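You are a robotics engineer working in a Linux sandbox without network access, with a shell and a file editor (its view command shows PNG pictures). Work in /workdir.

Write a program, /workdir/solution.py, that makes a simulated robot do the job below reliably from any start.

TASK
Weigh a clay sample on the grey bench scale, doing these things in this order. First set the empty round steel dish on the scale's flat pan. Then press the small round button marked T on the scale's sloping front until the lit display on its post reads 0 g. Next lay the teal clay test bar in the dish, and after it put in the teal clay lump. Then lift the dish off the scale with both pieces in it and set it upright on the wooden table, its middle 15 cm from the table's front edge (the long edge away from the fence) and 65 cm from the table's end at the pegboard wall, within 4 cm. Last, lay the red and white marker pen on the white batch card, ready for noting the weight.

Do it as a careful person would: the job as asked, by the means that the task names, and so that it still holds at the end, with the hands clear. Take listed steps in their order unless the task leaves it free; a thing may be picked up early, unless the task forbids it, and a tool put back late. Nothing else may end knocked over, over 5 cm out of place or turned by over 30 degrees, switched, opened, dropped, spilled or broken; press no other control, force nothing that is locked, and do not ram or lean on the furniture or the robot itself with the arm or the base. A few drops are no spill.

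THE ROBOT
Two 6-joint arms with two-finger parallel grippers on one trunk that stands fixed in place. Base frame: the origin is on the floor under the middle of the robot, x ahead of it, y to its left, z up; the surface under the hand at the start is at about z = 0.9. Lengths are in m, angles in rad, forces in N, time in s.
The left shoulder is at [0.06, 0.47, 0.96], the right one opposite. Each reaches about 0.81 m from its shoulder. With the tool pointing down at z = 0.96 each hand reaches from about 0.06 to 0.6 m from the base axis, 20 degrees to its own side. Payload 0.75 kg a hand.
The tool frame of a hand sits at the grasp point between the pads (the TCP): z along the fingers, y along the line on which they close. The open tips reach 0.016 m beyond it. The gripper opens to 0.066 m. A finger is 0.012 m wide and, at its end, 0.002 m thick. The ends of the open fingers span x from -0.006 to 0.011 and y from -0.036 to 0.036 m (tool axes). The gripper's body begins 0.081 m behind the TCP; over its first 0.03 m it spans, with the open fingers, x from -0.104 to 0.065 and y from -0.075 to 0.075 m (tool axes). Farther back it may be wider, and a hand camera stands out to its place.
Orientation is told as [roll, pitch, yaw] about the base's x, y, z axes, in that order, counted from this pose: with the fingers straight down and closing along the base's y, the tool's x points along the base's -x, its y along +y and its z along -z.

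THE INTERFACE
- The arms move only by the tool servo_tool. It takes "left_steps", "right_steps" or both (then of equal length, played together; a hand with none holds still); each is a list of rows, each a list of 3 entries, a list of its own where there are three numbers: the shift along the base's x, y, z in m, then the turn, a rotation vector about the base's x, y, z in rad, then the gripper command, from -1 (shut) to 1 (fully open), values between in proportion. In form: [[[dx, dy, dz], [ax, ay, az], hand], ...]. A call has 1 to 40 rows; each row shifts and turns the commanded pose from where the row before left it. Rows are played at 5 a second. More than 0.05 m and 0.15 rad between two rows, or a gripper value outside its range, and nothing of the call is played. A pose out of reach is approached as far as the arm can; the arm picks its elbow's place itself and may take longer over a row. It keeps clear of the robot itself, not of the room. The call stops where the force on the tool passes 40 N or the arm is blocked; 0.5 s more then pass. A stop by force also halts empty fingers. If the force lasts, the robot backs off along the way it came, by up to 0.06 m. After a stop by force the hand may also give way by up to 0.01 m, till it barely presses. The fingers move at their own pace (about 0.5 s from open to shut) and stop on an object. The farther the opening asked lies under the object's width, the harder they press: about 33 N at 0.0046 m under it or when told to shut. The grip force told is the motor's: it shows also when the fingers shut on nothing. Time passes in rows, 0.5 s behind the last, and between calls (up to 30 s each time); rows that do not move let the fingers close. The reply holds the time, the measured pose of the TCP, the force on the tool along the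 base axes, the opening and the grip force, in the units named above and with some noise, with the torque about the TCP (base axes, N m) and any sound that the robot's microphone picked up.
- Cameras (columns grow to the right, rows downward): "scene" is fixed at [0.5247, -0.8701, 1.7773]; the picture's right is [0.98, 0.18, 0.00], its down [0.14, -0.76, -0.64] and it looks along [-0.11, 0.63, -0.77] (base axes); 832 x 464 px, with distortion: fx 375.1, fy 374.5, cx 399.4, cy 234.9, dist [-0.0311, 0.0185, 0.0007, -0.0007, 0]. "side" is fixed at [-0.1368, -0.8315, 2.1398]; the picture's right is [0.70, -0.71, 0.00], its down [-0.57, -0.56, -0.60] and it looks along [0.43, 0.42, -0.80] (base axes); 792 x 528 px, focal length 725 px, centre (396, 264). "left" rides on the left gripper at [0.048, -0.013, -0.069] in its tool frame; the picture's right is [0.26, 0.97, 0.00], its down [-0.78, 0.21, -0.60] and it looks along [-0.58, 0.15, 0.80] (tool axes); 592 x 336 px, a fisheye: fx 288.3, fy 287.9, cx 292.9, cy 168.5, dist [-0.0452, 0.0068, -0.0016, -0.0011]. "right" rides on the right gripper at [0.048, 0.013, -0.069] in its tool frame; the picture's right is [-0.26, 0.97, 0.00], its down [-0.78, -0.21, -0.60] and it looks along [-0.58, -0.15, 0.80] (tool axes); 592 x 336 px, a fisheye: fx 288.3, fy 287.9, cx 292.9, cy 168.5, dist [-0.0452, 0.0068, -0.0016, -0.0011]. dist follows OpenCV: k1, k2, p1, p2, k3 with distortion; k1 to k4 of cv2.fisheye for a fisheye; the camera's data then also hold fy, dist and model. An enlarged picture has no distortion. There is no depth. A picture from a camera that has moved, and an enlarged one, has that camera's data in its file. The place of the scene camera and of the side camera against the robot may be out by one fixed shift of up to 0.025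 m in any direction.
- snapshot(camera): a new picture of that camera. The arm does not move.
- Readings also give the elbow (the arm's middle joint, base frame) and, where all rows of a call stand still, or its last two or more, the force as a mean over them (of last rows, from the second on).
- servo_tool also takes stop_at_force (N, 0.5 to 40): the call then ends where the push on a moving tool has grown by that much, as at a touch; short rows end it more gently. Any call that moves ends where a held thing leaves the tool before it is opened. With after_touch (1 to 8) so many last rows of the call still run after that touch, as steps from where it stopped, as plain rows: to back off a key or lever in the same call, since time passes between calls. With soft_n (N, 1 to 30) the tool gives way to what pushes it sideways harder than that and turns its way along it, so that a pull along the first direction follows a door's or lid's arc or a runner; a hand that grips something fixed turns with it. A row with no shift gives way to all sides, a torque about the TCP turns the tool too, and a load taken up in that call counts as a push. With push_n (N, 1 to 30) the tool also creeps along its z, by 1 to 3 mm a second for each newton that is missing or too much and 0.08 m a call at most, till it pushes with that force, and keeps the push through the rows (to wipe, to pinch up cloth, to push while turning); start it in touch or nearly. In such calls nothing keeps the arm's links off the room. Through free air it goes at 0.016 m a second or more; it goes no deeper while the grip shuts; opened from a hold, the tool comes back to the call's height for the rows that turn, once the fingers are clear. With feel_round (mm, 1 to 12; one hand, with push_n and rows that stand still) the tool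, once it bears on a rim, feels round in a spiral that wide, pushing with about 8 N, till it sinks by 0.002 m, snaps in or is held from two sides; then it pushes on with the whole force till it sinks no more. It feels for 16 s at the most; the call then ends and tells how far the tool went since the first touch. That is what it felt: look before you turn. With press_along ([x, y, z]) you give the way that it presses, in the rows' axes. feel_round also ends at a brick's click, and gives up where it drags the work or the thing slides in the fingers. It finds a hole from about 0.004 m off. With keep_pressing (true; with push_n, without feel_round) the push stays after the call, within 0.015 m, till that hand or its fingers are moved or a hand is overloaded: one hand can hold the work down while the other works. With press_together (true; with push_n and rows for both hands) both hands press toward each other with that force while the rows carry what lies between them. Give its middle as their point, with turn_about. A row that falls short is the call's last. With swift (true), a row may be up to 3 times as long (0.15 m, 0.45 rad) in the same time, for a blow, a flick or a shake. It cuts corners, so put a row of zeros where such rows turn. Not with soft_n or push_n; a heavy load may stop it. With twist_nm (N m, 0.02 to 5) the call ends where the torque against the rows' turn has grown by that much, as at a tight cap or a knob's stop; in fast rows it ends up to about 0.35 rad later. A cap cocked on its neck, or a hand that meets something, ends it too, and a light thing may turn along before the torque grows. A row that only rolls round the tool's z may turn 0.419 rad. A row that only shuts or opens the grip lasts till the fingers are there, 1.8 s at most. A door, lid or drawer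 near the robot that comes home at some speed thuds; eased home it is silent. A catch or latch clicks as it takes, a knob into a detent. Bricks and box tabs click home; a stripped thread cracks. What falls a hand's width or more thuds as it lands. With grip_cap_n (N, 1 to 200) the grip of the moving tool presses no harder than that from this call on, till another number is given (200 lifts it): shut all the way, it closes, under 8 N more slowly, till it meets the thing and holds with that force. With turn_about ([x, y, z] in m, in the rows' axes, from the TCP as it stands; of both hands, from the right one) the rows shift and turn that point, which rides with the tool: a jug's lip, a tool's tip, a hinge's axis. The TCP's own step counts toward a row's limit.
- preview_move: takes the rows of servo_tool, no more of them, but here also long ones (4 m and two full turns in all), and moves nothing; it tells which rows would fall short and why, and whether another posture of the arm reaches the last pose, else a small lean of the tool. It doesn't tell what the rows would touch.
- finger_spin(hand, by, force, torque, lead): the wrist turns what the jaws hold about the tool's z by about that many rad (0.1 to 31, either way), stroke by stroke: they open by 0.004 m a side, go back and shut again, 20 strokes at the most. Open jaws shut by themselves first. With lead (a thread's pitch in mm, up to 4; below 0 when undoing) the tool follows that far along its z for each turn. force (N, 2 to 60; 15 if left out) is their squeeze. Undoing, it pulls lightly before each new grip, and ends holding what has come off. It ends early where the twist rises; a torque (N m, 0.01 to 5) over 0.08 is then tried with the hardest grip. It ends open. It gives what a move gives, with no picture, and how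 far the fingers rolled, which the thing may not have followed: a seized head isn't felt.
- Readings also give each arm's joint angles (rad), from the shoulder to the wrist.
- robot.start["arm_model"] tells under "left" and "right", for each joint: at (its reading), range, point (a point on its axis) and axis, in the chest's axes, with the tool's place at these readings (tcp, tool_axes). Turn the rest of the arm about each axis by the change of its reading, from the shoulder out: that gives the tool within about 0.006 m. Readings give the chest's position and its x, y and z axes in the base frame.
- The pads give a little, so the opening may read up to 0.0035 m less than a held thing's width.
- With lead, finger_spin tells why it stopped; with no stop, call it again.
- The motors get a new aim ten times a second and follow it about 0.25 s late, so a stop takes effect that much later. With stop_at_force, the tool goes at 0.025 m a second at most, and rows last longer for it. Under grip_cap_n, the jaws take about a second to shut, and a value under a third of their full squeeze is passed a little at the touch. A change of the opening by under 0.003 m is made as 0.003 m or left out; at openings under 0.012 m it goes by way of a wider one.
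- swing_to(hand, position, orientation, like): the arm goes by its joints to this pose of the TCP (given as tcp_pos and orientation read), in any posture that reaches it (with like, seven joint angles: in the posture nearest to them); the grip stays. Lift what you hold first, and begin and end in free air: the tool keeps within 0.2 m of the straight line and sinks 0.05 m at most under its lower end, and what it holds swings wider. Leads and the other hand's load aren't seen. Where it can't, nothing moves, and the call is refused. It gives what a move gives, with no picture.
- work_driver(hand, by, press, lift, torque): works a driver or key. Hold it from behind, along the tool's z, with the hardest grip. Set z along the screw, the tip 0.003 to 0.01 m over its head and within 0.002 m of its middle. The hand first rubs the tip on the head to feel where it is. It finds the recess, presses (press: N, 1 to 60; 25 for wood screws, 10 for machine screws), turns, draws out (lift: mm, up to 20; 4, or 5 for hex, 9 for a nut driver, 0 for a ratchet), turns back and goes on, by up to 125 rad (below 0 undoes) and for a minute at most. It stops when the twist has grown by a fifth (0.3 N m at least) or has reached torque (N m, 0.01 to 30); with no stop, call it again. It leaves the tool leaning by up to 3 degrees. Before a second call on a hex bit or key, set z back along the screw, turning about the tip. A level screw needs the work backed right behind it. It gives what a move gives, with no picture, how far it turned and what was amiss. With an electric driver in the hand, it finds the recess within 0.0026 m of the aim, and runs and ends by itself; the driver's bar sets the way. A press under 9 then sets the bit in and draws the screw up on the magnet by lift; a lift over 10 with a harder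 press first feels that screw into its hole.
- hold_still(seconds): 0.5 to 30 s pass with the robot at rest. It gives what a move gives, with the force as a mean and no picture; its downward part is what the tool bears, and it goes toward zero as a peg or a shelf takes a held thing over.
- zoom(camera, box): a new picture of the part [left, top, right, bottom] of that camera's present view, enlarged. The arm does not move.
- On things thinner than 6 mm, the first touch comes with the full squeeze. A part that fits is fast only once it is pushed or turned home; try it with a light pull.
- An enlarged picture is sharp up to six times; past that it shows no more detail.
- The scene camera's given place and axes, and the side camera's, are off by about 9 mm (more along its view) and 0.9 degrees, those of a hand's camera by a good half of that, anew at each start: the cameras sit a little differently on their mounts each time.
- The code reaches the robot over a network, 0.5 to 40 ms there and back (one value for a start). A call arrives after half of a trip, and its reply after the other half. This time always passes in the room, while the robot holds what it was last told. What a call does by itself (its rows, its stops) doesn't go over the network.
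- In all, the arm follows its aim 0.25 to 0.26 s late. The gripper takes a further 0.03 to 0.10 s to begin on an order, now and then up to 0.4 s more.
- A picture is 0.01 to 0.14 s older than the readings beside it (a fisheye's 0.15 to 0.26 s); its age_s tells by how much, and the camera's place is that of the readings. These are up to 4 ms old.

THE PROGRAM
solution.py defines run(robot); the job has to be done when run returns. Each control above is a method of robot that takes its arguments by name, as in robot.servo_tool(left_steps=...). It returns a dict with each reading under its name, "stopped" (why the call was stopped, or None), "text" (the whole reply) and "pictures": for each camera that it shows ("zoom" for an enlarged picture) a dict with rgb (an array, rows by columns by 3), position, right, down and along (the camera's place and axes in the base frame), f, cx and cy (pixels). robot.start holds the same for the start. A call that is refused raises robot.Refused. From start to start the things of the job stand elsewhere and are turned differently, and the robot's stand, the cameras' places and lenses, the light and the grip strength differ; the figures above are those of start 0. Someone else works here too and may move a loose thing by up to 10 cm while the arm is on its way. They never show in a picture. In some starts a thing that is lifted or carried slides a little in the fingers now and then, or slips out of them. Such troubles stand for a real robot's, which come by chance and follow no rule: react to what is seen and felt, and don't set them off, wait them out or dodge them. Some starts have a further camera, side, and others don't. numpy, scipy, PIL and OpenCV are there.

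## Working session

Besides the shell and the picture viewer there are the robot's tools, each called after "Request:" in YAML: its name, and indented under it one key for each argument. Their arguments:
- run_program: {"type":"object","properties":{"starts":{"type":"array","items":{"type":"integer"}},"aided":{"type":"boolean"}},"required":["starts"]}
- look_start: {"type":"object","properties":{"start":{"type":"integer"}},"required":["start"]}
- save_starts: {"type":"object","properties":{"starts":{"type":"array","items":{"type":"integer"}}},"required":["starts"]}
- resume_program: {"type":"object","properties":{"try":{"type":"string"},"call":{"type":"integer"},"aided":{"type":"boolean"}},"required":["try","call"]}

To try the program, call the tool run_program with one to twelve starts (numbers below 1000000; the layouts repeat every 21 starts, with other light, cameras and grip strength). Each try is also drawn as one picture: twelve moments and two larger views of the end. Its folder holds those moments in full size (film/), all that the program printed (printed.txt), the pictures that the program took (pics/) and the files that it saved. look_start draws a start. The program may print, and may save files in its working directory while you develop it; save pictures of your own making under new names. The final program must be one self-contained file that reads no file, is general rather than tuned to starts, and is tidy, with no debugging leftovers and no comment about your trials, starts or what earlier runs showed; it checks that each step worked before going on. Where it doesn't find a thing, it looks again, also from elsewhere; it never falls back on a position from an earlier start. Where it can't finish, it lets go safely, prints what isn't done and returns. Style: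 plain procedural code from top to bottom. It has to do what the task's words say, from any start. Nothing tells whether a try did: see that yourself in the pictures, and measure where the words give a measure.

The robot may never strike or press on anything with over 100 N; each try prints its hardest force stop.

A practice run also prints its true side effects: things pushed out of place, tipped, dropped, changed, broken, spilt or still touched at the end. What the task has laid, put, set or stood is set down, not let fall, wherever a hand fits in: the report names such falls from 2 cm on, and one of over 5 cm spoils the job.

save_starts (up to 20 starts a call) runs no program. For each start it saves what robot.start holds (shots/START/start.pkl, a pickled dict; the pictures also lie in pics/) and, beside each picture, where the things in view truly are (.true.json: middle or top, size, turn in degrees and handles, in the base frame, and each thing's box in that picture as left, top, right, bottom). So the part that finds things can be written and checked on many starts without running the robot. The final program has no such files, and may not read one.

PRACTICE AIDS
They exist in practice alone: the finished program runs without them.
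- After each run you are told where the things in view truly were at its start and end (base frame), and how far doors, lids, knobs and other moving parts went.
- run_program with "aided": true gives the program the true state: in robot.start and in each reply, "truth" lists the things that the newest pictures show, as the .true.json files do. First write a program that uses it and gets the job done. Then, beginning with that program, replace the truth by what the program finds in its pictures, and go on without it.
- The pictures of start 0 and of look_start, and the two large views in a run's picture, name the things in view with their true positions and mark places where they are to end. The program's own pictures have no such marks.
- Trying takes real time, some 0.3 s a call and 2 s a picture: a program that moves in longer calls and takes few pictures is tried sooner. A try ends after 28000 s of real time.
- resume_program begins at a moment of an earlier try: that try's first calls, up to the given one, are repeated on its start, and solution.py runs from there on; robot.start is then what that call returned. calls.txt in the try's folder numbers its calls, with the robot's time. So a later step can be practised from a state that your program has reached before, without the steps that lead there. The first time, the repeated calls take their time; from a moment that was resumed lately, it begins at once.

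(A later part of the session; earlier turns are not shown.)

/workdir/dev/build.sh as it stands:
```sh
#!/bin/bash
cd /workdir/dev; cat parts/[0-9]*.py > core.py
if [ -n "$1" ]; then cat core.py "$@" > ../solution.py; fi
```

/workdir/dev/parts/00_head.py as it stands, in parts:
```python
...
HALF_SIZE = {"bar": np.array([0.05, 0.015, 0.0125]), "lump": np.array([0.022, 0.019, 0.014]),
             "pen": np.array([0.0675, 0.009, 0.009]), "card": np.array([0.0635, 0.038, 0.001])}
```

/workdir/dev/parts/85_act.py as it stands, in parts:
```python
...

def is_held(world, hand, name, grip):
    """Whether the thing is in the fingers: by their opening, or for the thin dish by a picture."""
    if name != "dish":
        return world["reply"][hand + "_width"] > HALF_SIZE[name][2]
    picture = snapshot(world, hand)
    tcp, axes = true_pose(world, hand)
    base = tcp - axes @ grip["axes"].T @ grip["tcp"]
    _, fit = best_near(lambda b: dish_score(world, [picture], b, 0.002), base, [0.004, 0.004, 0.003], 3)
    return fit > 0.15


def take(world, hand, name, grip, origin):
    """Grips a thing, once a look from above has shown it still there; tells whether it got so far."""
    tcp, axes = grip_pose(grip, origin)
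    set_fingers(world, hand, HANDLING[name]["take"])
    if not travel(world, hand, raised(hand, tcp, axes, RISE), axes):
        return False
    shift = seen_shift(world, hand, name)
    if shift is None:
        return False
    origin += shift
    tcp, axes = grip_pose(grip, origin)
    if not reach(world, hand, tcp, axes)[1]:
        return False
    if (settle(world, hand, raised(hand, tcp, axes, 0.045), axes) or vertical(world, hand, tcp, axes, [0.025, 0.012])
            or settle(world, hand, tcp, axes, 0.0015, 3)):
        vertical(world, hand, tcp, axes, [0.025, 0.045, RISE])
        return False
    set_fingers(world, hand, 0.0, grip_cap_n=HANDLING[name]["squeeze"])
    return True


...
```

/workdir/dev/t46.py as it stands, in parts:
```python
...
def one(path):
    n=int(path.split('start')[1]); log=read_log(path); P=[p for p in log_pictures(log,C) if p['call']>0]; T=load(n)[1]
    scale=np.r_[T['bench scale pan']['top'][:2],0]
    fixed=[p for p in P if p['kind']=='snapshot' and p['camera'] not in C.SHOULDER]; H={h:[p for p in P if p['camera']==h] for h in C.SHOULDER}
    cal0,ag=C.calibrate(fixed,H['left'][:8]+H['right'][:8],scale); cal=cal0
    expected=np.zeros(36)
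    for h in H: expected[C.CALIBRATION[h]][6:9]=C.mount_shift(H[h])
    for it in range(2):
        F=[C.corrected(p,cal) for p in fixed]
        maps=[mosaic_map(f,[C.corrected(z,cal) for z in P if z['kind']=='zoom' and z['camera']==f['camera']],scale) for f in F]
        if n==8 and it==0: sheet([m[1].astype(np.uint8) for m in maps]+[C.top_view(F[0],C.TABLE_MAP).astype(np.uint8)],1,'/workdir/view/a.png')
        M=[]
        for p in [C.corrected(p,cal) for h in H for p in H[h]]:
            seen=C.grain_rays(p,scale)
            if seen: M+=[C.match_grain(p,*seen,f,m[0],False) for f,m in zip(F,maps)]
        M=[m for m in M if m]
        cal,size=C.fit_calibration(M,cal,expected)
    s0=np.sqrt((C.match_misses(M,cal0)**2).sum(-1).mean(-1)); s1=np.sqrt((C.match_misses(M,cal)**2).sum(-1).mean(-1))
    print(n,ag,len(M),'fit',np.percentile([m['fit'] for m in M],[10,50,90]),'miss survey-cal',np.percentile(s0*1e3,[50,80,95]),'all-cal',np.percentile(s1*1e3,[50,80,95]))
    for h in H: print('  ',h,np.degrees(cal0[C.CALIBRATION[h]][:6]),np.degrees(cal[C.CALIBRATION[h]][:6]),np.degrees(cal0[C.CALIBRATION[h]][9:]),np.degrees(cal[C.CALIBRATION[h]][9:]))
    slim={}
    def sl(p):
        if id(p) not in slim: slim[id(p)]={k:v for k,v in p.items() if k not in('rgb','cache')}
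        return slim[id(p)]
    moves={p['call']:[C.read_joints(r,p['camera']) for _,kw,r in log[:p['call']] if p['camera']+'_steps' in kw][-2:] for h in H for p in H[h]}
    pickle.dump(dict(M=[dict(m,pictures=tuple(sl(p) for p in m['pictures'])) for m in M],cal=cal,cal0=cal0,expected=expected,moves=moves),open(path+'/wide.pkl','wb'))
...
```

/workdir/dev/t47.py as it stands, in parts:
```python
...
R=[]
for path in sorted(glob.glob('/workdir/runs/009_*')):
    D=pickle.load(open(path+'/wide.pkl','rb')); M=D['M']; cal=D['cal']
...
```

```bash
cd /workdir/dev; export OMP_NUM_THREADS=1 OPENBLAS_NUM_THREADS=1; ./build.sh; sed -i 's/runs\/009_/runs\/011_/' t46.py t47.py; sed -i 's/T=load(n)\[1\]/T=load(n%21)[1]/' t46.py; time python t46.py && python t47.py && time python t48.py
```

```text
22 {'scene': 15, 'side': 14, 'left': 7, 'right': 8} 145 fit [0.816 0.88  0.925] miss survey-cal [0.999 1.478 2.287] all-cal [0.665 0.985 1.607]
   left [ 0.681  0.02  -0.119  0.085  1.304  1.635] [ 0.689  0.168 -0.256  0.099  1.311  1.613] [0.309 0.096 0.055] [0.337 0.126 0.055]
   right [ 0.501  0.031 -0.066  0.629 -2.299  2.515] [ 0.571  0.145 -0.293  0.66  -2.147  2.577] [-0.158  0.384  0.072] [-0.113  0.381  0.072]
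6 {'scene': 15, 'side': 15, 'left': 8, 'right': 8} 141 fit [0.8   0.886 0.918] miss survey-cal [1.456 2.083 2.956] all-cal [1.24  1.645 2.199]
   left [-1.69   0.117  0.06   4.062 -0.974  1.385] [-1.679  0.131 -0.049  4.056 -0.877  1.436] [-0.366  0.134  0.031] [-0.254  0.101  0.024]
   right [-0.267 -0.102  0.206  0.651 -0.016  0.988] [-0.411 -0.156  0.181  0.592  0.095  0.873] [-0.003  0.255  0.012] [-0.017  0.284  0.008]
33 {'scene': 16, 'side': 14, 'left': 8, 'right': 8} 141 fit [0.784 0.884 0.931] miss survey-cal [1.353 1.976 3.581] all-cal [0.833 1.395 2.431]
   left [ 0.831 -0.029  0.065 -0.487  1.219  1.886] [ 1.041 -0.292  0.454 -0.442  1.095  1.987] [-0.372  0.051  0.061] [-0.341  0.133  0.066]
   right [ 2.45   0.226 -0.475 -4.816 -1.346 -2.054] [ 2.588  0.325 -0.637 -4.758 -1.328 -1.993] [-0.177  0.131 -0.049] [-0.155  0.146 -0.046]
8 {'scene': 15, 'side': 14, 'left': 8, 'right': 8} 143 fit [0.787 0.873 0.924] miss survey-cal [1.446 2.238 3.282] all-cal [0.92  1.376 1.848]
   left [ 0.016 -0.083  0.217 -1.652 -2.689 -3.416] [-0.138  0.183 -0.263 -1.64  -2.452 -3.362] [ 0.124 -0.709 -0.114] [ 0.163 -0.685 -0.117]
   right [-0.475  0.047 -0.373 -0.742  0.87  -4.93 ] [-0.673 -0.036 -0.058 -0.734  0.728 -4.958] [-0.135  0.268 -0.189] [-0.09   0.287 -0.199]
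[] miss [0.948 1.442 2.133]
['sag'] miss [0.954 1.447 2.091]
[[-0.  -0.3  0.8  1.   5.9]]
['gback'] miss [0.95  1.443 2.117]
[[0.2 0.1 0.2]]
['dir'] miss [0.949 1.442 2.132]
[[ 0.1  0.   0.  -0.1  0.  -0.1]]
['tau'] miss [0.952 1.433 2.115]
[[-0.1 -0.  -0.  -0.2  0.   3.8]]
['gain'] miss [0.946 1.424 2.105]
[[ 1.6  0.9  0.5 -0.7 -0.3  0.1]]
['links'] miss [0.94  1.405 2.095]
[[ 0.5  0.8 -0.3 -0. ]]
['sag', 'gback', 'dir'] miss [0.956 1.44  2.116]
[[-0.  -0.3  0.6  0.6 15.   0.   0.1 -0.5  0.1  0.   0.  -0.1  0.  -0.1]]
['sag', 'gback', 'dir'] miss [0.899 1.35  2.03 ]
[[ 0.2  0.4  1.3  0.4  9.6 -0.2  0.3 -0.7 -0.1 -0.1 -0.  -0.3 -0.   0.1]
 [-0.1 -1.3  1.6 -0.1  3.6 -0.5  0.1  0.2 -0.   0.3  0.2 -0.1  0.2  0.3]
 [-0.4 -1.5 -2.3  2.5 12.3 -0.4 -0.2 -0.8  0.1  0.4  0.6 -0.2  0.1  0.1]
 [ 0.  -1.3 -0.7 -0.1 -6.3  0.3  0.1  0.2  0.2  0.1 -0.  -0.1  0.1 -0.2]
 [ 0.1  0.6 -3.6 -1.7 -0.5  0.5 -0.7 -0.3  0.2 -0.1 -0.2  0.1 -0.4 -0.4]
 [-0.1  0.7 -2.3 -3.6  7.1 -0.1  0.4  0.  -0.1 -0.  -0.   0.2  0.2 -0.5]
 [-0.2 -1.3 -0.1  5.1 -9.5  0.4 -0.   0.3  0.2 -0.2 -0.4 -0.   0.1 -0.4]
 [ 0.1 -0.7  7.5  8.4 39.5  0.1  0.2  1.5  0.2 -0.6 -0.5 -0.3 -0.   0.3]]
real	3m22.494s
user	6m12.741s
sys	0m17.050s

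real	0m6.317s
user	0m5.337s
sys	0m0.975s
```

```bash
cd /workdir/dev; python - <<'E'
import re
s=open('parts/85_act.py').read()
a=s.index('def is_held'); b=s.index('def take')
s=s[:a]+'''def is_held(world, hand, name):
    """Whether the thing is in the fingers, by their opening."""
    return world["reply"][hand + "_width"] > (0.0012 if name == "dish" else HALF_SIZE[name][2])


'''+s[b:]
s=s.replace('is_held(world, hand, name, grip)','is_held(world, hand, name)')
open('parts/85_act.py','w').write(s)
E
./build.sh rec.py
```

```text
(no output)
```

Request:
run_program:
  starts: [8,2]
  aided: true

```text
start 8: the program ran to its end; ended at 517 s after 295 calls; force stops 2, the hardest at 40 N; side effects: none; picture: runs/012_start8/film.png
truly, at the start (base frame, m): steel parts dish middle [0.546, 0.269, 0.921], turned -113.0 degrees; bench scale pan top [0.51, -0.066, 1.005], turned -90.0 degrees; bench scale tare button middle [0.346, -0.126, 0.964], slid to -0.0 (shut 0.0, open 0.002); clay test bar middle [0.52, -0.296, 0.912], turned -90.0 degrees; clay lump middle [0.458, -0.293, 0.909], turned -26.0 degrees; marker pen middle [0.559, -0.429, 0.909], turned -87.0 degrees; batch card middle [0.676, -0.337, 0.901], turned 73.0 degrees; bench scale middle [0.49, -0.066, 1.11], turned -90.0 degrees
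truly, at the end (base frame, m): steel parts dish middle [0.373, 0.328, 0.921], turned -155.0 degrees; bench scale pan top [0.51, -0.066, 1.005], turned -90.0 degrees; bench scale tare button middle [0.346, -0.126, 0.964], slid to -0.0 (shut 0.0, open 0.002); clay test bar middle [0.383, 0.328, 0.926], turned -114.0 degrees; clay lump middle [0.417, 0.312, 0.923], turned 146.0 degrees; side table top [0.585, 0.18, 0.9], turned -90.0 degrees; marker pen middle [0.559, -0.429, 0.909], turned -87.0 degrees; batch card middle [0.676, -0.337, 0.901], turned 73.0 degrees
truly, parts that move: bench scale tare button slides from 0 (shut) to 2 (open) mm: -0 at the start, -0 to 2 on the way, -0 at the end
Not done: fill_and_clear

start 2: the program ran to its end; ended at 3623 s after 1900 calls; force stops 0; side effects: none; picture: runs/012_start2/film.png
truly, at the start (base frame, m): steel parts dish middle [0.551, 0.144, 0.921], turned -172.0 degrees; bench scale pan top [0.51, -0.218, 1.005], turned -90.0 degrees; bench scale tare button middle [0.346, -0.278, 0.964], slid to -0.0 (shut 0.0, open 0.002); clay test bar middle [0.574, -0.45, 0.912], turned 168.0 degrees; clay lump middle [0.37, -0.484, 0.909], turned -175.0 degrees; side table top [0.585, 0.03, 0.9], turned -90.0 degrees; marker pen middle [0.41, -0.57, 0.909], turned -178.0 degrees; batch card middle [0.726, -0.532, 0.901], turned 44.0 degrees; bench scale middle [0.49, -0.218, 1.11], turned -90.0 degrees
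truly, at the end (base frame, m): steel parts dish middle [0.36, 0.181, 0.921], turned -153.0 degrees; bench scale pan top [0.51, -0.218, 1.005], turned -90.0 degrees; bench scale tare button middle [0.346, -0.278, 0.964], slid to -0.0 (shut 0.0, open 0.002); clay test bar middle [0.35, 0.177, 0.926], turned -69.0 degrees; clay lump middle [0.388, 0.181, 0.923], turned -11.0 degrees; side table top [0.585, 0.03, 0.9], turned -90.0 degrees; marker pen middle [0.421, -0.583, 0.909], turned 171.0 degrees; batch card middle [0.726, -0.532, 0.901], turned 44.0 degrees; bench scale middle [0.49, -0.218, 1.11], turned -90.0 degrees
truly, parts that move: bench scale tare button slides from 0 (shut) to 2 (open) mm: -0 at the start, -0 to 2.1 on the way, -0 at the end
Not done: fill_and_clear
```

```bash
cd /workdir/runs; cut -c1-230 012_start8/notes.txt | head -120
```

```text
  1    7s travel (from 0) True off mm [ 1.1 -2.   2.5] deg [ 0.7  0.7 -0.1] force [9.  0.8 9.8]
  2   10s travel (from 1) True off mm [-0.9  2.6 -1.8] deg [0.3 0.3 0.2] force [ -8.6   9.5 -10.1]
  5   16s travel (from 4) True off mm [-0.4 -3.2 -0.6] deg [ 1.   0.2 -0.8] force [-18.3   7.6 -12.2]
  8   20s travel (from 7) True off mm [-2.5  1.2 -6.2] deg [-0.2  1.1  0.3] force [-18.1   3.9  -4.7]
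 11   27s travel (from 10) True off mm [ 7.8 -0.7 -8.3] deg [-0.4  3.3 -0.4] force [20.5 -1.4  5.2]
 14   33s travel (from 13) True off mm [-7.4  2.8 10.1] deg [ 2.3  0.  -0.6] force [-20.5   9.7  -7.3]
 17   38s travel (from 16) True off mm [-1.3 -1.8 -3.8] deg [-0.6  1.5 -0.6] force [-23.8   6.4  -6.4]
 20   42s travel (from 19) True off mm [ 9.8 -1.4 -6. ] deg [-0.6  0.4  0.6] force [ 20.  -11.5   7. ]
 23   49s travel (from 22) True off mm [-3.8 -3.3  1. ] deg [ 2.7  3.1 -0.3] force [ 17.4 -12.4   7.9]
 26   53s travel (from 25) True off mm [ 2.2  4.  13.9] deg [-1.2 -0.6  1.4] force [ 9.4 -0.4  7.9]
 27   55s travel (from 26) True off mm [-2.9 -1.8  0.6] deg [ 0.2 -0.1  0. ] force [-11.3  -5.   -9. ]
 30   60s travel (from 29) True off mm [-0.9  1.4 -1.4] deg [-0.7  0.5  0.6] force [-15.9  -0.9  -6.5]
 33   64s travel (from 32) True off mm [-0.9  0.3 -3.9] deg [ 0.3  0.8 -0.5] force [-17.5  -0.5  -3.9]
 36   71s travel (from 35) True off mm [  7.1  -2.6 -12.2] deg [1.  3.3 0.4] force [19.  -2.6  2.1]
 39   76s travel (from 38) True off mm [-7.6 -0.  13. ] deg [-1.9  0.2  1. ] force [-19.8  -3.7  -7. ]
 42   80s travel (from 41) True off mm [ 0.6  2.4 -1.2] deg [0.4 0.3 0.3] force [-2.2  0.4  3.9]
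 45   85s travel (from 44) True off mm [  6.4  -1.1 -12.1] deg [-0.1  1.5 -0.7] force [18.7  5.2  3.1]
 48   91s travel (from 47) True off mm [-0.3  3.1  1.2] deg [-2.4  4.3  0. ] force [15.9  5.2  3.3]
 51   96s travel (from 50) True off mm [-0.2 -3.5 14.4] deg [ 1.4 -0.3 -2. ] force [10.   1.2  7.8]
 55  136s find (from 55) dish [0.553  0.2632 0.9   ] err mm [ 7.  -5.8] TRUE [0.546, 0.269, 0.921] yaw -113.0 tilt 0
 55  138s find (from 55) bar [ 0.5199 -0.3021  0.9125  1.5296] err mm [-0.1 -6.1] yaw -2 TRUE [0.52, -0.296, 0.912] yaw -90.0 tilt 0
 55  139s find (from 55) lump [ 0.4596 -0.3017  0.914  -0.2042] err mm [ 1.6 -8.7] yaw 14 TRUE [0.458, -0.293, 0.909] yaw -26.0 tilt 22
 55  142s find (from 55) pen [ 0.5593 -0.435   0.909   4.7607] err mm [ 0.3 -6. ] yaw -0 TRUE [0.559, -0.429, 0.909] yaw -87.0 tilt 0
 55  144s find (from 55) card [ 0.6774 -0.3441  0.901   1.2566] err mm [ 1.4 -7.1] yaw -1 TRUE [0.676, -0.337, 0.901] yaw 73.0 tilt 0
 55  144s look_round (from 0) scale [ 0.5128 -0.067  -0.016 ] front 0.23000000000000015 end 0.9840000000000014 clutter [[ 0.772  -0.51    0.0345  0.085 ]]
 55  150s choose_move (from 55) dish left tilt 37 roll 1 tcp [-0.0043  0.0697  0.0255] stretch 0.415/0.562 from [0.553  0.2632 0.9    1.8326 0.    ] to [ 0.4732 -0.0413  1.005   1.5708  0.    ]
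 56  174s set_fingers (from 55) 0.030 -> 0.0300 force 0.1
 57  178s travel (from 56) True off mm [-2.7  2.7 -1.2] deg [-0.2  0.3 -0.3] force [-3.8  1.6  3.5]
 59  180s find (from 59) dish [0.5531 0.2627 0.9   ] err mm [ 7.1 -6.3] TRUE [0.546, 0.269, 0.921] yaw -113.0 tilt 0
 61  183s settle (from 59) None off mm [ 1.  -0.5  0.3] deg [-0.1 -0.1  0.1] force [2.3 0.  5.5]
 65  188s settle (from 62) None off mm [ 0.3 -1.9  3.8] deg [-0.4 -0.6 -0. ] force [-2.4 -0.5 15.8]
 66  190s set_fingers (from 65) 0.000 -> 0.0059 force 32.8
 68  195s settle (from 67) None off mm [ 0.7 -1.2 -3.3] deg [ 0.5  1.  -0.1] force [  3.1   0.2 -10. ]
 68  195s is_held (from 68) True width 0.0031
 71  205s travel (from 68) True off mm [-2.7  0.4  3.2] deg [ 0.2 -0.2  0. ] force [ 2.6 -3.4  3.6]
 75  213s settle (from 71) None off mm [ 1.1 -0.9 -5.8] deg [ 0.3  0.4 -0. ] force [ 5.1 -8.4 -7.2]
 79  220s press_on (from 76) None off mm [-2.   0.3 21.9] deg [-0.7 -0.3  0. ] force [-13.2  16.  -12.1]
 80  221s set_fingers (from 79) 0.026 -> 0.0265 force 0.6
 82  228s settle (from 81) None off mm [ 0.9  0.2 -1. ] deg [0.2 0.1 0.1] force [ 8.1 -9.7  9.9]
 84  231s find (from 84) dish [ 0.4637 -0.0471  1.005 ] err mm [ 3.7 -4.1] TRUE [0.46, -0.043, 1.026] yaw -138.0 tilt 0
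 85  245s travel (from 84) True off mm [ 4.3 -0.   8.4] deg [ 0.7 -0.5 -0.4] force [10.3 -0.4  8. ]
 86  251s travel (from 85) True off mm [ 0.7  0.2 -7.3] deg [-0.8  0.4 -0.7] force [-10.6 -10.9  -8.1]
 89  255s set_fingers (from 88) 0.066 -> 0.0659 force 0.1
 91  264s travel (from 89) True off mm [-1.2 -3.   1.7] deg [-0.5  0.3  0.1] force [3.3 4.5 4.8]
 94  268s set_fingers (from 93) 0.000 -> 0.0000 force 25.8
 96  272s settle (from 94) None off mm [ 0.2  0.  -1. ] deg [0.2 0.  0.1] force [-1.7 -3.7  2.2]
100  278s !! heard click
102  283s press_on (from 97) None off mm [ 0.7  0.5 -1.7] deg [ 0.  -0.1 -0.1] force [-13.5  -8.1  13.4]
107  296s travel (from 105) True off mm [-1.8 -0.3 10.1] deg [-0.4  0.4 -2.4] force [-10.6 -15.3 -11.6]
109  301s choose_move (from 109) bar right tilt 27 roll 0 tcp [0.0002 0.     0.0094] stretch 0.483/0.570 from [ 0.5199 -0.3021  0.9125  1.5296  0.    ] to [ 0.4517 -0.0471  1.0195  1.5708  0.    ]
110  305s set_fingers (from 109) 0.050 -> 0.0499 force 0.0
113  316s travel (from 110) True off mm [-2.  -2.1  0.1] deg [-0.1  0.4 -0. ] force [20.2  2.   2.7]
115  318s find (from 115) bar [ 0.5204 -0.3033  0.9125  1.5122] err mm [ 0.4 -7.3] yaw -3 TRUE [0.52, -0.296, 0.912] yaw -90.0 tilt 0
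119  323s settle (from 115) None off mm [-0.6 -0.2  0.6] deg [-0.  -0.2  0.1] force [-9.2 -1.8 -0.1]
121  326s settle (from 120) None off mm [-0.5  0.2 -0.9] deg [-0.   0.3 -0.4] force [ 1.8 -0.3  6.4]
122  328s set_fingers (from 121) 0.000 -> 0.0300 force 12.6
124  335s settle (from 123) None off mm [ 1.3 -0.2  0.6] deg [-0.   0.   0.2] force [ 9.8  1.4 -5.8]
124  335s is_held (from 124) True width 0.0300
127  350s travel (from 124) True off mm [-1.6 -0.  -3.6] deg [-0.5  0.4 -0.1] force [-20.5 -17.8 -12.6]
129  353s find (from 129) dish None  TRUE [0.46, -0.043, 1.026] yaw -138.0 tilt 0
130  365s travel (from 129) True off mm [  7.6   5.5 -20.9] deg [-4.   2.1  0.5] force [20.  16.4  7.7]
132  368s find (from 132) dish [ 0.4643 -0.0481  1.005 ] err mm [ 4.3 -5.1] TRUE [0.46, -0.043, 1.026] yaw -138.0 tilt 0
134  391s travel (from 132) True off mm [-0.  -1.5  1.2] deg [-1.9  1.4 -0. ] force [-10.6 -10.2  -6.4]
136  394s find (from 136) dish [ 0.4631 -0.047   1.005 ] err mm [ 3.1 -4. ] TRUE [0.46, -0.043, 1.026] yaw -138.0 tilt 0
140  404s settle (from 136) None off mm [-1.   1.   0.4] deg [ 0.1 -0.1 -0.3] force [26.2 23.1 10.1]
143  411s press_on (from 141) None off mm [-1.1 -1.2 29. ] deg [ 0.6 -0.8  0.2] force [-19.7 -16.5 -10.9]
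144  412s set_fingers (from 143) 0.039 -> 0.0386 force 0.1
146  417s settle (from 145) None off mm [ 1.4  0.5 -3.5] deg [-0.5  0.6 -0.1] force [9.5 9.1 2.1]
148  419s find (from 148) bar [ 0.4531 -0.0285  1.0175  1.5843] err mm [ 7.1 11.5] yaw -2 TRUE [0.446, -0.04, 1.031] yaw -87.0 tilt 0
148  419s choose_move (from 148) lump right tilt 36 roll 1 tcp [-0.0038 -0.      0.0031] stretch 0.551/0.577 from [ 0.4596 -0.3017  0.914   2.9374  0.    ] to [ 0.5021 -0.047   1.021   0.      0.    ]
149  421s set_fingers (from 148) 0.066 -> 0.0655 force 0.2
152  430s travel (from 149) True off mm [-3.1 -1.5 -4.2] deg [-0.5  0.6  0.1] force [-22.7  -6.1  -4. ]
154  432s find (from 154) lump [ 0.459  -0.2972  0.914  -0.0096] err mm [ 1.  -4.2] yaw 25 TRUE [0.458, -0.293, 0.909] yaw -26.0 tilt 22
158  437s settle (from 154) None off mm [-0.5  0.8 -2.8] deg [0.1 0.2 0.2] force [-6.2 -1.1 -1.6]
160  441s settle (from 159) None off mm [-0.6 -0.1 -0.7] deg [ 0.1 -0.1 -0.1] force [6.3 2.1 8.8]
161  445s set_fingers (from 160) 0.000 -> 0.0359 force 15.6
164  452s settle (from 162) None off mm [0.4 0.4 2.6] deg [ 0.1 -0.2 -0.1] force [24.6  7.5  1. ]
164  452s is_held (from 164) True width 0.0359
168  476s travel (from 164) True off mm [ 0.5 -0.  -2.5] deg [-0.2  0.2  0.3] force [-14.  -19.7  -8.4]
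170  479s find (from 170) dish [ 0.4647 -0.0502  1.005 ] err mm [ 4.7 -7.2] TRUE [0.46, -0.043, 1.026] yaw -138.0 tilt 0
172  483s settle (from 170) None off mm [ 0.2  0.5 -1.3] deg [ 0.  -0.1  0. ] force [ -9.  -11.3  -3.8]
177  492s press_on (from 173) None off mm [ 0.  -1.1 11.6] deg [ 0.3 -0.2 -0.2] force [ 7.4 10.8 12.9]
178  493s set_fingers (from 177) 0.045 -> 0.0445 force 0.0
181  500s settle (from 179) None off mm [0.7 0.6 2.1] deg [ 0.2 -0.1  0.2] force [21.  27.1 11.9]
183  502s find (from 183) lump [ 0.5027 -0.0482  1.019   0.    ] err mm [ 4.7 -5.2] yaw 13 TRUE [0.498, -0.043, 1.028] yaw 167.0 tilt 22
183  504s choose_move (from 183) dish left tilt 37 roll 0 tcp [0.0005 0.0693 0.022 ] stretch 0.566/0.326 from [ 0.4647 -0.0502  1.005   1.309   0.    ] to [0.38   0.334  0.9    1.0472 0.    ]
184  513s travel (from 183) True off mm [ 0.8 -5.5 26.2] deg [-2.   3.3 -1.4] force [9.9 0.7 7.5]
185  514s set_fingers (from 184) 0.030 -> 0.0304 force 0.1
186  519s travel (from 185) True off mm [ 0.7  3.3 -8.1] deg [ 1.6  0.6 -0.3] force [-17.4  21.7 -10.1]
188  522s find (from 188) dish [ 0.4667 -0.0462  1.005 ] err mm [ 6.7 -3.2] TRUE [0.46, -0.043, 1.026] yaw -138.0 tilt 0
192  528s settle (from 188) None off mm [0.1 0.6 1.3] deg [-0.  -0.  -0.2] force [ 22.9 -24.9  11.3]
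196  535s settle (from 193) None off mm [-1.3  1.2  4.2] deg [-0.4 -0.3  0. ] force [-3.   2.3 -1.6]
197  536s set_fingers (from 196) 0.000 -> 0.0055 force 32.3
198  540s settle (from 198) None off mm [-0.8 -1.3 -3.7] deg [0.3 0.6 0.3] force [-23.   24.4 -17.9]
198  540s is_held (from 198) True width 0.0047
200  543s STOPPED stopped in row 4 (left hand): the force on the tool passed its limit at 40 N (the readings are from after the stop); the commanded pose is now the measured one
200  543s travel (from 198) False off mm [  82.4 -379.9  111.8] deg [ 2.2  1.8 15.6] force [-24.2  23.3 -20.4]
200  543s is_held (from 200) True width 0.0047
201  551s travel (from 200) True off mm [-0.5  0.8  6.2] deg [-1.2  1.2  0.1] force [15.6 -1.2 -6.2]
204  557s settle (from 201) None off mm [-0.6 -0.5 -0.5] deg [ 0.2 -0.4 -0.1] force [-7.2  3.9  3.4]
209  565s STOPPED stopped in row 2 (left hand): the force on the tool passed its limit at 40 N (the readings are from after the stop); the commanded pose is now the measured one
209  565s press_on (from 205) None off mm [ 0.9 -3.  20. ] deg [-0.8 -0.8 -0.2] force [-6.4 -1.5 -2.3]
210  567s set_fingers (from 209) 0.026 -> 0.0265 force 0.0
211  569s settle (from 211) None off mm [ 0.2  0.4 -7.4] deg [0.3 1.3 0.3] force [  0.1   0.4 -10. ]
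213  572s find (from 213) dish [0.3828 0.3241 0.9   ] err mm [ 9.8 -3.9] TRUE [0.373, 0.328, 0.921] yaw -155.0 tilt 0
213  572s find (from 213) bar None  TRUE [0.383, 0.328, 0.926] yaw -114.0 tilt 0
213  572s find (from 213) lump [0.3844 0.2879 0.914  1.1398] err mm [-32.6 -24.1] yaw -81 TRUE [0.417, 0.312, 0.923] yaw 146.0 tilt 33
214  574s travel (from 213) True off mm [ 2.2  1.3 -2.1] deg [-0.2  0.2  0.3] force [-2.2  0.5 -9.4]
216  577s find (from 216) bar [0.3971 0.3252 0.9125 1.1516] err mm [14.1 -2.8] yaw -0 TRUE [0.383, 0.328, 0.926] yaw -114.0 tilt 0
216  577s choose_move (from 216) pen right tilt 36 roll 1 tcp [-0.0071 -0.      0.0071] stretch 0.527/0.563 from [ 0.5593 -0.435   0.909   7.9023  0.    ] to [ 0.6774 -0.3441  0.911   7.278   0.    ]
217  581s travel (from 216) True off mm [ 1.1 -2.3  3.5] deg [-1.1  0.4 -1. ] force [ 1.2 -0.5 -8. ]
218  583s set_fingers (from 217) 0.036 -> 0.0359 force 0.0
219  587s travel (from 218) True off mm [-3.4  0.5 -3.5] deg [-0.7  1.1  0.6] force [-19.4   3.3  -2.1]
221  590s find (from 221) pen [ 0.5588 -0.4329  0.909   4.7555] err mm [-0.2 -3.9] yaw -1 TRUE [0.559, -0.429, 0.909] yaw -87.0 tilt 0
223  593s settle (from 221) None off mm [ 1.3 -0.5 -1. ] deg [-0.1 -0.2 -0.4] force [ 3.3 -0.5  3.6]
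225  596s settle (from 224) None off mm [-0.4  0.2  0.8] deg [0.2 0.3 0.2] force [ 0.2 -0.5  4.8]
226  597s set_fingers (from 225) 0.000 -> 0.0156 force 23.4
228  603s settle (from 227) None off mm [ 1.8 -0.3  1.3] deg [-0.1 -0.1  0.2] force [16.4 -3.1 -1.5]
228  603s is_held (from 228) True width 0.0156
229  609s travel (from 228) True off mm [-2.9 -0.3 16.5] deg [-2.2 -1.2  0.1] force [-25.6  -1.5  -4.8]
```

View /workdir/runs/012_start8/film.png

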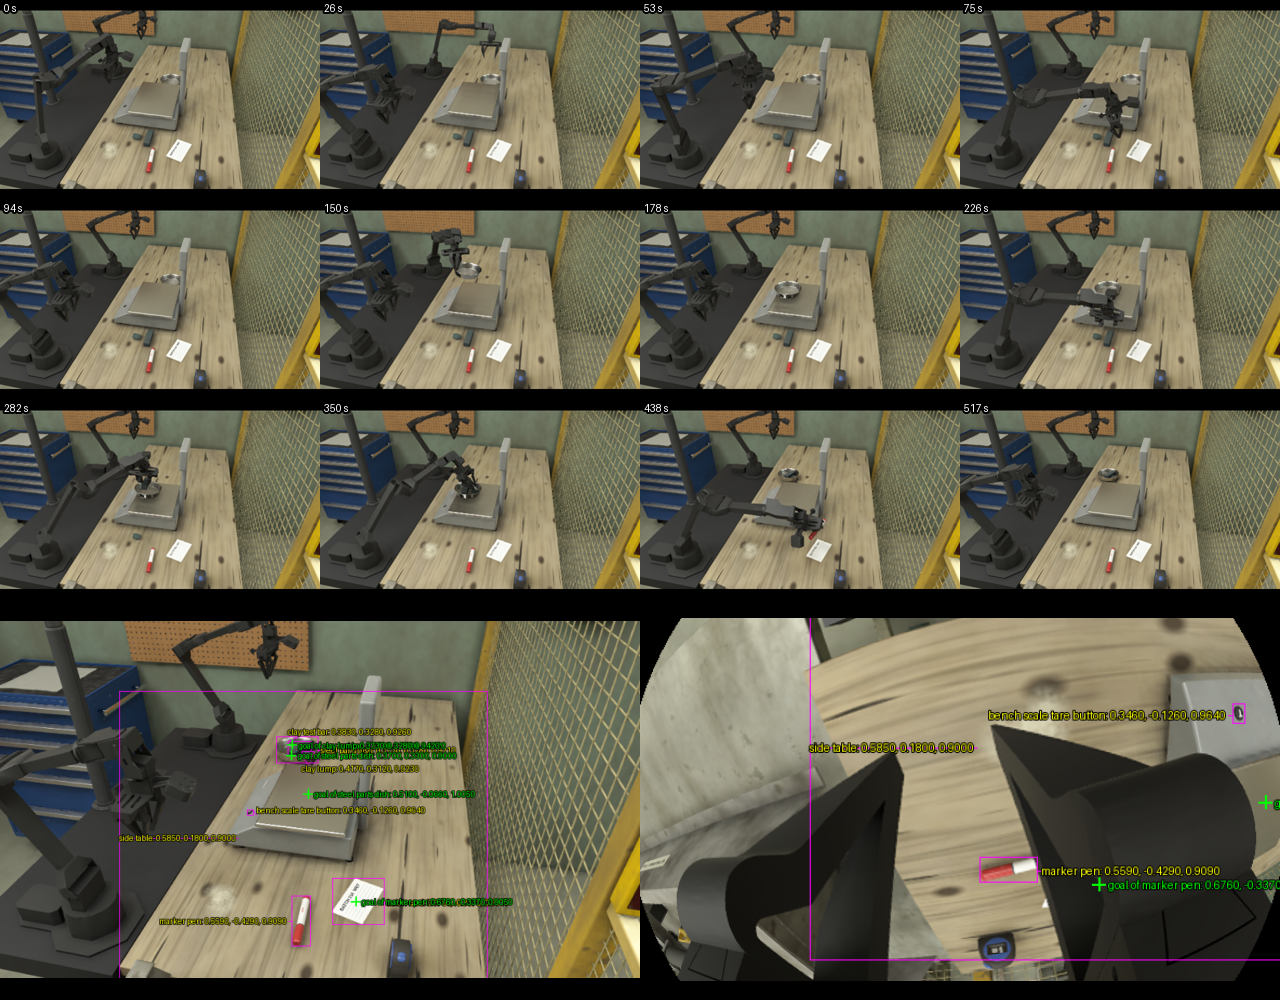

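```bash
cd /workdir/runs; cut -c1-200 012_start8/notes.txt | sed -n '121,170p' | grep -v settle; echo; grep -v -E "settle|travel" 012_start2/notes.txt | cut -c1-200 | head -70
```

```text
231  612s find (from 231) card None  TRUE [0.676, -0.337, 0.901] yaw 73.0 tilt 0
232  615s travel (from 231) True off mm [  5.6   1.7 -22.5] deg [0.2 2.2 0. ] force [26.7  2.8  3.5]
234  619s find (from 234) card [ 0.6957 -0.296   0.901   0.7658] err mm [19.7 41. ] yaw -29 TRUE [0.676, -0.337, 0.901] yaw 73.0 tilt 0
235  623s travel (from 234) True off mm [-3.5 -2.3 22.7] deg [-1.4 -2.2 -0.4] force [-27.2  -4.8  -6.6]
237  626s find (from 237) card None  TRUE [0.676, -0.337, 0.901] yaw 73.0 tilt 0
238  629s travel (from 237) True off mm [  2.7   3.4 -25.8] deg [-0.6  2.3  0.1] force [29.1  4.   3.5]
240  632s find (from 240) card None  TRUE [0.676, -0.337, 0.901] yaw 73.0 tilt 0
241  636s travel (from 240) True off mm [ 5.8 -2.3  3.3] deg [ 1.3 -0.1 -0.6] force [23.6 -0.3  2.4]
243  639s find (from 243) card [ 0.8597 -0.1306  0.901   0.8838] err mm [183.7 206.4] yaw -22 TRUE [0.676, -0.337, 0.901] yaw 73.0 tilt 0
244  644s travel (from 243) True off mm [-8.1  1.9 25.2] deg [ 2.3 -0.9  0.7] force [-13.7   3.2  -1.6]
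256  667s press_on (from 249) None off mm [1.3 0.5 0.2] deg [ 0.5 -0.4 -0.2] force [ 4.1 -2.6  9.8]
257  668s set_fingers (from 256) 0.032 -> 0.0308 force 0.1
261  675s find (from 261) pen [ 0.5583 -0.4331  0.909   4.7587] err mm [-0.7 -4.1] yaw -0 TRUE [0.559, -0.429, 0.909] yaw -87.0 tilt 0
261  675s choose_move (from 261) pen NONE
262  677s travel (from 261) True off mm [ 3.4 -1.2  2.8] deg [ 0.6 -0.   0.1] force [16.  -2.2  2.4]
264  680s find (from 264) pen [ 0.5592 -0.4339  0.909   4.7587] err mm [ 0.2 -4.9] yaw -0 TRUE [0.559, -0.429, 0.909] yaw -87.0 tilt 0
264  680s choose_move (from 264) pen NONE
265  682s travel (from 264) True off mm [ 1.5 -0.6  2.3] deg [ 0.  -0.2  0.2] force [23.2 -2.6  5.3]
267  685s find (from 267) pen [ 0.5592 -0.4339  0.909   4.7587] err mm [ 0.2 -4.9] yaw -0 TRUE [0.559, -0.429, 0.909] yaw -87.0 tilt 0
267  685s choose_move (from 267) pen NONE
268  687s travel (from 267) True off mm [-0.9 -0.1 -0.5] deg [-0.2 -0.1  0.1] force [22.7 -2.1  5.5]
270  690s find (from 270) pen [ 0.5592 -0.4334  0.909   4.7587] err mm [ 0.2 -4.4] yaw -0 TRUE [0.559, -0.429, 0.909] yaw -87.0 tilt 0
270  691s choose_move (from 270) pen NONE
271  693s travel (from 270) True off mm [-1.3 -0.4  0. ] deg [-0.2 -0.1  0. ] force [-0.9 -0.4 -6.8]
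273  696s find (from 273) pen [ 0.5592 -0.4334  0.909   4.7587] err mm [ 0.2 -4.4] yaw -0 TRUE [0.559, -0.429, 0.909] yaw -87.0 tilt 0
273  697s choose_move (from 273) pen NONE
274  699s travel (from 273) True off mm [-1.1  0.2  4.2] deg [-0.1 -0.3  0.1] force [-7.9  1.  -7.5]
276  702s find (from 276) pen [ 0.5592 -0.4334  0.909   4.7587] err mm [ 0.2 -4.4] yaw -0 TRUE [0.559, -0.429, 0.909] yaw -87.0 tilt 0
276  702s choose_move (from 276) pen NONE
277  704s travel (from 276) True off mm [-0.4  0.4  5.1] deg [-0.1 -0.5  0.1] force [ 6.4 -1.3  3.3]
279  707s find (from 279) pen [ 0.5592 -0.4334  0.909   4.7587] err mm [ 0.2 -4.4] yaw -0 TRUE [0.559, -0.429, 0.909] yaw -87.0 tilt 0
279  707s choose_move (from 279) pen NONE
280  709s travel (from 279) True off mm [-0.4  0.8  3.2] deg [-0.  -0.5 -0. ] force [ 5.9 -1.4  6.6]
282  712s find (from 282) pen [ 0.5589 -0.4334  0.909   4.7587] err mm [-0.1 -4.4] yaw -0 TRUE [0.559, -0.429, 0.909] yaw -87.0 tilt 0
282  712s choose_move (from 282) pen NONE
283  715s travel (from 282) True off mm [-0.1  1.   3. ] deg [ 0.1 -0.4 -0. ] force [-7.5  1.  -1.3]
285  717s find (from 285) pen [ 0.5594 -0.4334  0.909   4.7587] err mm [ 0.4 -4.4] yaw -0 TRUE [0.559, -0.429, 0.909] yaw -87.0 tilt 0
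285  717s choose_move (from 285) pen NONE
286  719s travel (from 285) True off mm [-0.7  0.7  2.7] deg [ 0.3 -0.3 -0.1] force [0.2 0.2 3.6]
288  722s find (from 288) pen [ 0.559  -0.4339  0.909   4.7587] err mm [ 0.  -4.9] yaw -0 TRUE [0.559, -0.429, 0.909] yaw -87.0 tilt 0
288  723s choose_move (from 288) pen NONE
289  725s travel (from 288) True off mm [-0.  -1.  -2.5] deg [-0.3  0.3 -0.1] force [-19.6   0.9  -7. ]
291  727s find (from 291) pen [ 0.559  -0.4339  0.909   4.7587] err mm [ 0.  -4.9] yaw -0 TRUE [0.559, -0.429, 0.909] yaw -87.0 tilt 0
291  728s choose_move (from 291) pen NONE
292  730s travel (from 291) True off mm [-0.2 -1.  -1.3] deg [-0.3  0.3  0.2] force [-17.9   1.4  -7.1]
294  733s find (from 294) pen [ 0.559  -0.4339  0.909   4.7587] err mm [ 0.  -4.9] yaw -0 TRUE [0.559, -0.429, 0.909] yaw -87.0 tilt 0
294  733s choose_move (from 294) pen NONE
295  737s travel (from 294) True off mm [4.8 2.1 3.2] deg [1.  1.3 0.1] force [10.2 -0.6  7.3]

 55  133s find (from 55) dish [0.5478 0.1435 0.9   ] err mm [-3.2 -0.5] TRUE [0.551, 0.144, 0.921] yaw -172.0 tilt 0
 55  135s find (from 55) bar [ 0.5672 -0.447   0.9125  2.9034] err mm [-6.8  3. ] yaw -2 TRUE [0.574, -0.45, 0.912] yaw 168.0 tilt 0
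 55  135s find (from 55) lump [ 0.365  -0.486   0.914   0.4576] err mm [-5. -2.] yaw 21 TRUE [0.37, -0.484, 0.909] yaw -175.0 tilt 22
 55  139s find (from 55) pen [ 0.405  -0.5721  0.909   3.1675] err mm [-5.  -2.1] yaw -1 TRUE [0.41, -0.57, 0.909] yaw -178.0 tilt 0
 55  140s find (from 55) card [ 0.7212 -0.5334  0.901   0.7725] err mm [-4.8 -1.4] yaw 0 TRUE [0.726, -0.532, 0.901] yaw 44.0 tilt 0
 55  141s look_round (from 0) scale [ 0.5063 -0.2176 -0.0086] front 0.21500000000000014 end 0.8310000000000014 clutter [[ 0.789  -0.671   0.0642  0.085 ]]
 55  154s choose_move (from 55) dish left tilt 7 roll 1 tcp [-0.003   0.07    0.0239] stretch 0.538/0.437 from [0.5478 0.1435 0.9    1.5708 0.    ] to [0.305  0.0524 0.9    1.0472 0.    ]
 56  176s set_fingers (from 55) 0.030 -> 0.0301 force 0.0
 59  183s find (from 59) dish [0.5498 0.1427 0.9   ] err mm [-1.2 -1.3] TRUE [0.551, 0.144, 0.921] yaw -172.0 tilt 0
 68  194s set_fingers (from 67) 0.000 -> 0.0046 force 33.0
 71  200s is_held (from 71) True width 0.0028
 85  227s press_on (from 78) None off mm [-1.8 -1.3 10.5] deg [-0.3  0.1  0.1] force [-9.2 -2.8 17.6]
 86  228s set_fingers (from 85) 0.026 -> 0.0248 force 0.0
 90  238s find (from 90) dish [0.3035 0.0579 0.9   ] err mm [-2.5  1.9] TRUE [0.306, 0.056, 0.921] yaw 161.0 tilt 0
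 90  251s choose_move (from 90) dish right tilt 7 roll 0 tcp [0.003  0.07   0.0239] stretch 0.534/0.484 from [0.3035 0.0579 0.9    2.0944 0.    ] to [ 0.4861 -0.2424  1.005   1.5708  0.    ]
 92  286s set_fingers (from 91) 0.030 -> 0.0301 force 0.0
 95  297s find (from 95) dish None  TRUE [0.318, 0.12, 0.921] yaw 162.0 tilt 0
100  318s find (from 100) dish [0.3152 0.1199 0.9   ] err mm [-2.8 -0.1] TRUE [0.318, 0.12, 0.921] yaw 162.0 tilt 0
100  336s choose_move (from 100) dish right tilt 17 roll 0 tcp [0.0027 0.0699 0.0239] stretch 0.557/0.459 from [0.3152 0.1199 0.9    3.1416 0.    ] to [ 0.4861 -0.2424  1.005   2.3562  0.    ]
102  371s set_fingers (from 101) 0.030 -> 0.0301 force 0.1
107  391s find (from 107) dish [0.3136 0.1186 0.9   ] err mm [-4.4 -1.4] TRUE [0.318, 0.12, 0.921] yaw 162.0 tilt 0
113  402s set_fingers (from 112) 0.000 -> 0.0049 force 33.4
116  407s is_held (from 116) True width 0.0032
125  425s press_on (from 121) None off mm [ 0.5  0.4 16.5] deg [-0.  -0.2 -0.2] force [-4.1 -1.9  7. ]
126  426s set_fingers (from 125) 0.026 -> 0.0262 force 0.0
129  431s find (from 129) dish [ 0.4857 -0.2538  1.005 ] err mm [-4.3  0.2] TRUE [0.49, -0.254, 1.026] yaw 111.0 tilt 0
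133  461s set_fingers (from 132) 0.066 -> 0.0661 force 0.0
138  470s set_fingers (from 137) 0.000 -> 0.0000 force 25.9
144  480s !! heard click
146  483s press_on (from 141) None off mm [ 2.   0.1 -3.1] deg [ 0.4 -0.2  0.1] force [-21.8  -8.4  21.4]
154  503s choose_move (from 154) bar right tilt 0 roll 1 tcp [-0.003  -0.      0.0075] stretch 0.535/0.552 from [ 0.5672 -0.447   0.9125  2.9034  0.    ] to [ 0.4826 -0.2423  1.0195  3.4034  0.    ]
155  510s set_fingers (from 154) 0.050 -> 0.0500 force 0.1
159  518s find (from 159) bar [ 0.5657 -0.4491  0.9125  2.8993] err mm [-8.3  0.9] yaw -2 TRUE [0.574, -0.45, 0.912] yaw 168.0 tilt 0
168  533s set_fingers (from 167) 0.000 -> 0.0297 force 13.2
171  540s is_held (from 171) True width 0.0297
176  557s find (from 176) dish [ 0.4856 -0.253   1.005 ] err mm [-4.4  1. ] TRUE [0.49, -0.254, 1.026] yaw 111.0 tilt 0
185  580s press_on (from 181) None off mm [-0.3  0.1 21. ] deg [-0.  -0.3  0.2] force [-11.5  -5.1  10. ]
186  582s set_fingers (from 185) 0.039 -> 0.0388 force 0.0
189  588s find (from 189) bar [ 0.4895 -0.24    1.0175  0.2711] err mm [1.5 2. ] yaw -0 TRUE [0.488, -0.242, 1.031] yaw -164.0 tilt 0
189  588s choose_move (from 189) lump right tilt 0 roll 1 tcp [-0.003 -0.     0.005] stretch 0.347/0.536 from [ 0.365  -0.486   0.914   3.5992  0.    ] to [ 0.4856 -0.286   1.021   4.7124  0.    ]
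190  590s set_fingers (from 189) 0.066 -> 0.0658 force 0.0
195  600s find (from 195) lump [ 0.3625 -0.4839  0.914   0.4403] err mm [-7.5  0.1] yaw 20 TRUE [0.37, -0.484, 0.909] yaw -175.0 tilt 22
200  610s set_fingers (from 199) 0.000 -> 0.0360 force 13.0
202  615s is_held (from 202) True width 0.0318
207  630s find (from 207) dish [ 0.4856 -0.2534  1.005 ] err mm [-4.4  0.6] TRUE [0.49, -0.254, 1.026] yaw 111.0 tilt 0
213  642s press_on (from 209) None off mm [-0.8 -0.5 16.8] deg [ 0.2 -0.6 -0.1] force [-3.9 -2.4  4.4]
214  643s set_fingers (from 213) 0.041 -> 0.0409 force 0.0
217  647s find (from 217) lump [ 0.4846 -0.282   1.019   1.5162] err mm [-4.4  2. ] yaw 13 TRUE [0.489, -0.284, 1.028] yaw -106.0 tilt 22
217  650s choose_move (from 217) dish right tilt 37 roll 0 tcp [0.0043 0.0697 0.0255] stretch 0.463/0.588 from [ 0.4856 -0.2534  1.005   0.2618  0.    ] to [0.365  0.181  0.9    1.8326 0.    ]
218  654s set_fingers (from 217) 0.030 -> 0.0301 force 0.1
222  664s find (from 222) dish [ 0.4857 -0.2514  1.005 ] err mm [-5.3  2.6] TRUE [0.491, -0.254, 1.026] yaw 111.0 tilt 0
231  678s set_fingers (from 230) 0.000 -> 0.0059 force 33.2
234  685s is_held (from 234) True width 0.0028
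243  705s press_on (from 239) None off mm [-1.3 -0.4 10.5] deg [ 0.4 -0.4  0.5] force [-10.1 -14.   -1. ]
244  706s set_fingers (from 243) 0.026 -> 0.0255 force 0.5
248  713s find (from 248) dish [0.362 0.165 0.9  ] err mm [  2. -16.] TRUE [0.36, 0.181, 0.921] yaw -153.0 tilt 0
248  714s find (from 248) bar [0.3641 0.2027 0.9125 2.0361] err mm [14.1 25.7] yaw 6 TRUE [0.35, 0.177, 0.926] yaw -69.0 tilt 0
248  714s find (from 248) lump None  TRUE [0.388, 0.181, 0.923] yaw -11.0 tilt 22
252  728s find (from 252) lump [ 0.355   0.16    0.914  -1.1072] err mm [-33. -21.] yaw -52 TRUE [0.388, 0.181, 0.923] yaw -11.0 tilt 22
252  728s choose_move (from 252) pen right tilt 43 roll 1 tcp [-0.0072 -0.      0.0061] stretch 0.509/0.562 from [ 0.405  -0.5721  0.909   3.1675  0.    ] to [ 0.7212 -0.5334  0.911   6.7939  0.    ]
254  733s set_fingers (from 253) 0.036 -> 0.0357 force 0.0
257  739s find (from 257) pen [ 0.4043 -0.5711  0.909   3.1589] err mm [-5.7 -1.1] yaw -1 TRUE [0.41, -0.57, 0.909] yaw -178.0 tilt 0
262  747s set_fingers (from 261) 0.000 -> 0.0157 force 23.1
264  753s is_held (from 264) True width 0.0157
269  776s find (from 269) card None  TRUE [0.726, -0.532, 0.901] yaw 44.0 tilt 0
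272  782s find (from 272) card None  TRUE [0.726, -0.532, 0.901] yaw 44.0 tilt 0
275  789s find (from 275) card None  TRUE [0.726, -0.532, 0.901] yaw 44.0 tilt 0
278  798s find (from 278) card None  TRUE [0.726, -0.532, 0.901] yaw 44.0 tilt 0
296  862s find (from 296) card [ 0.7217 -0.534   0.901   0.7621] err mm [-4.3 -2. ] yaw -0 TRUE [0.726, -0.532, 0.901] yaw 44.0 tilt 0
299  880s find (from 299) card None  TRUE [0.726, -0.532, 0.901] yaw 44.0 tilt 0
```

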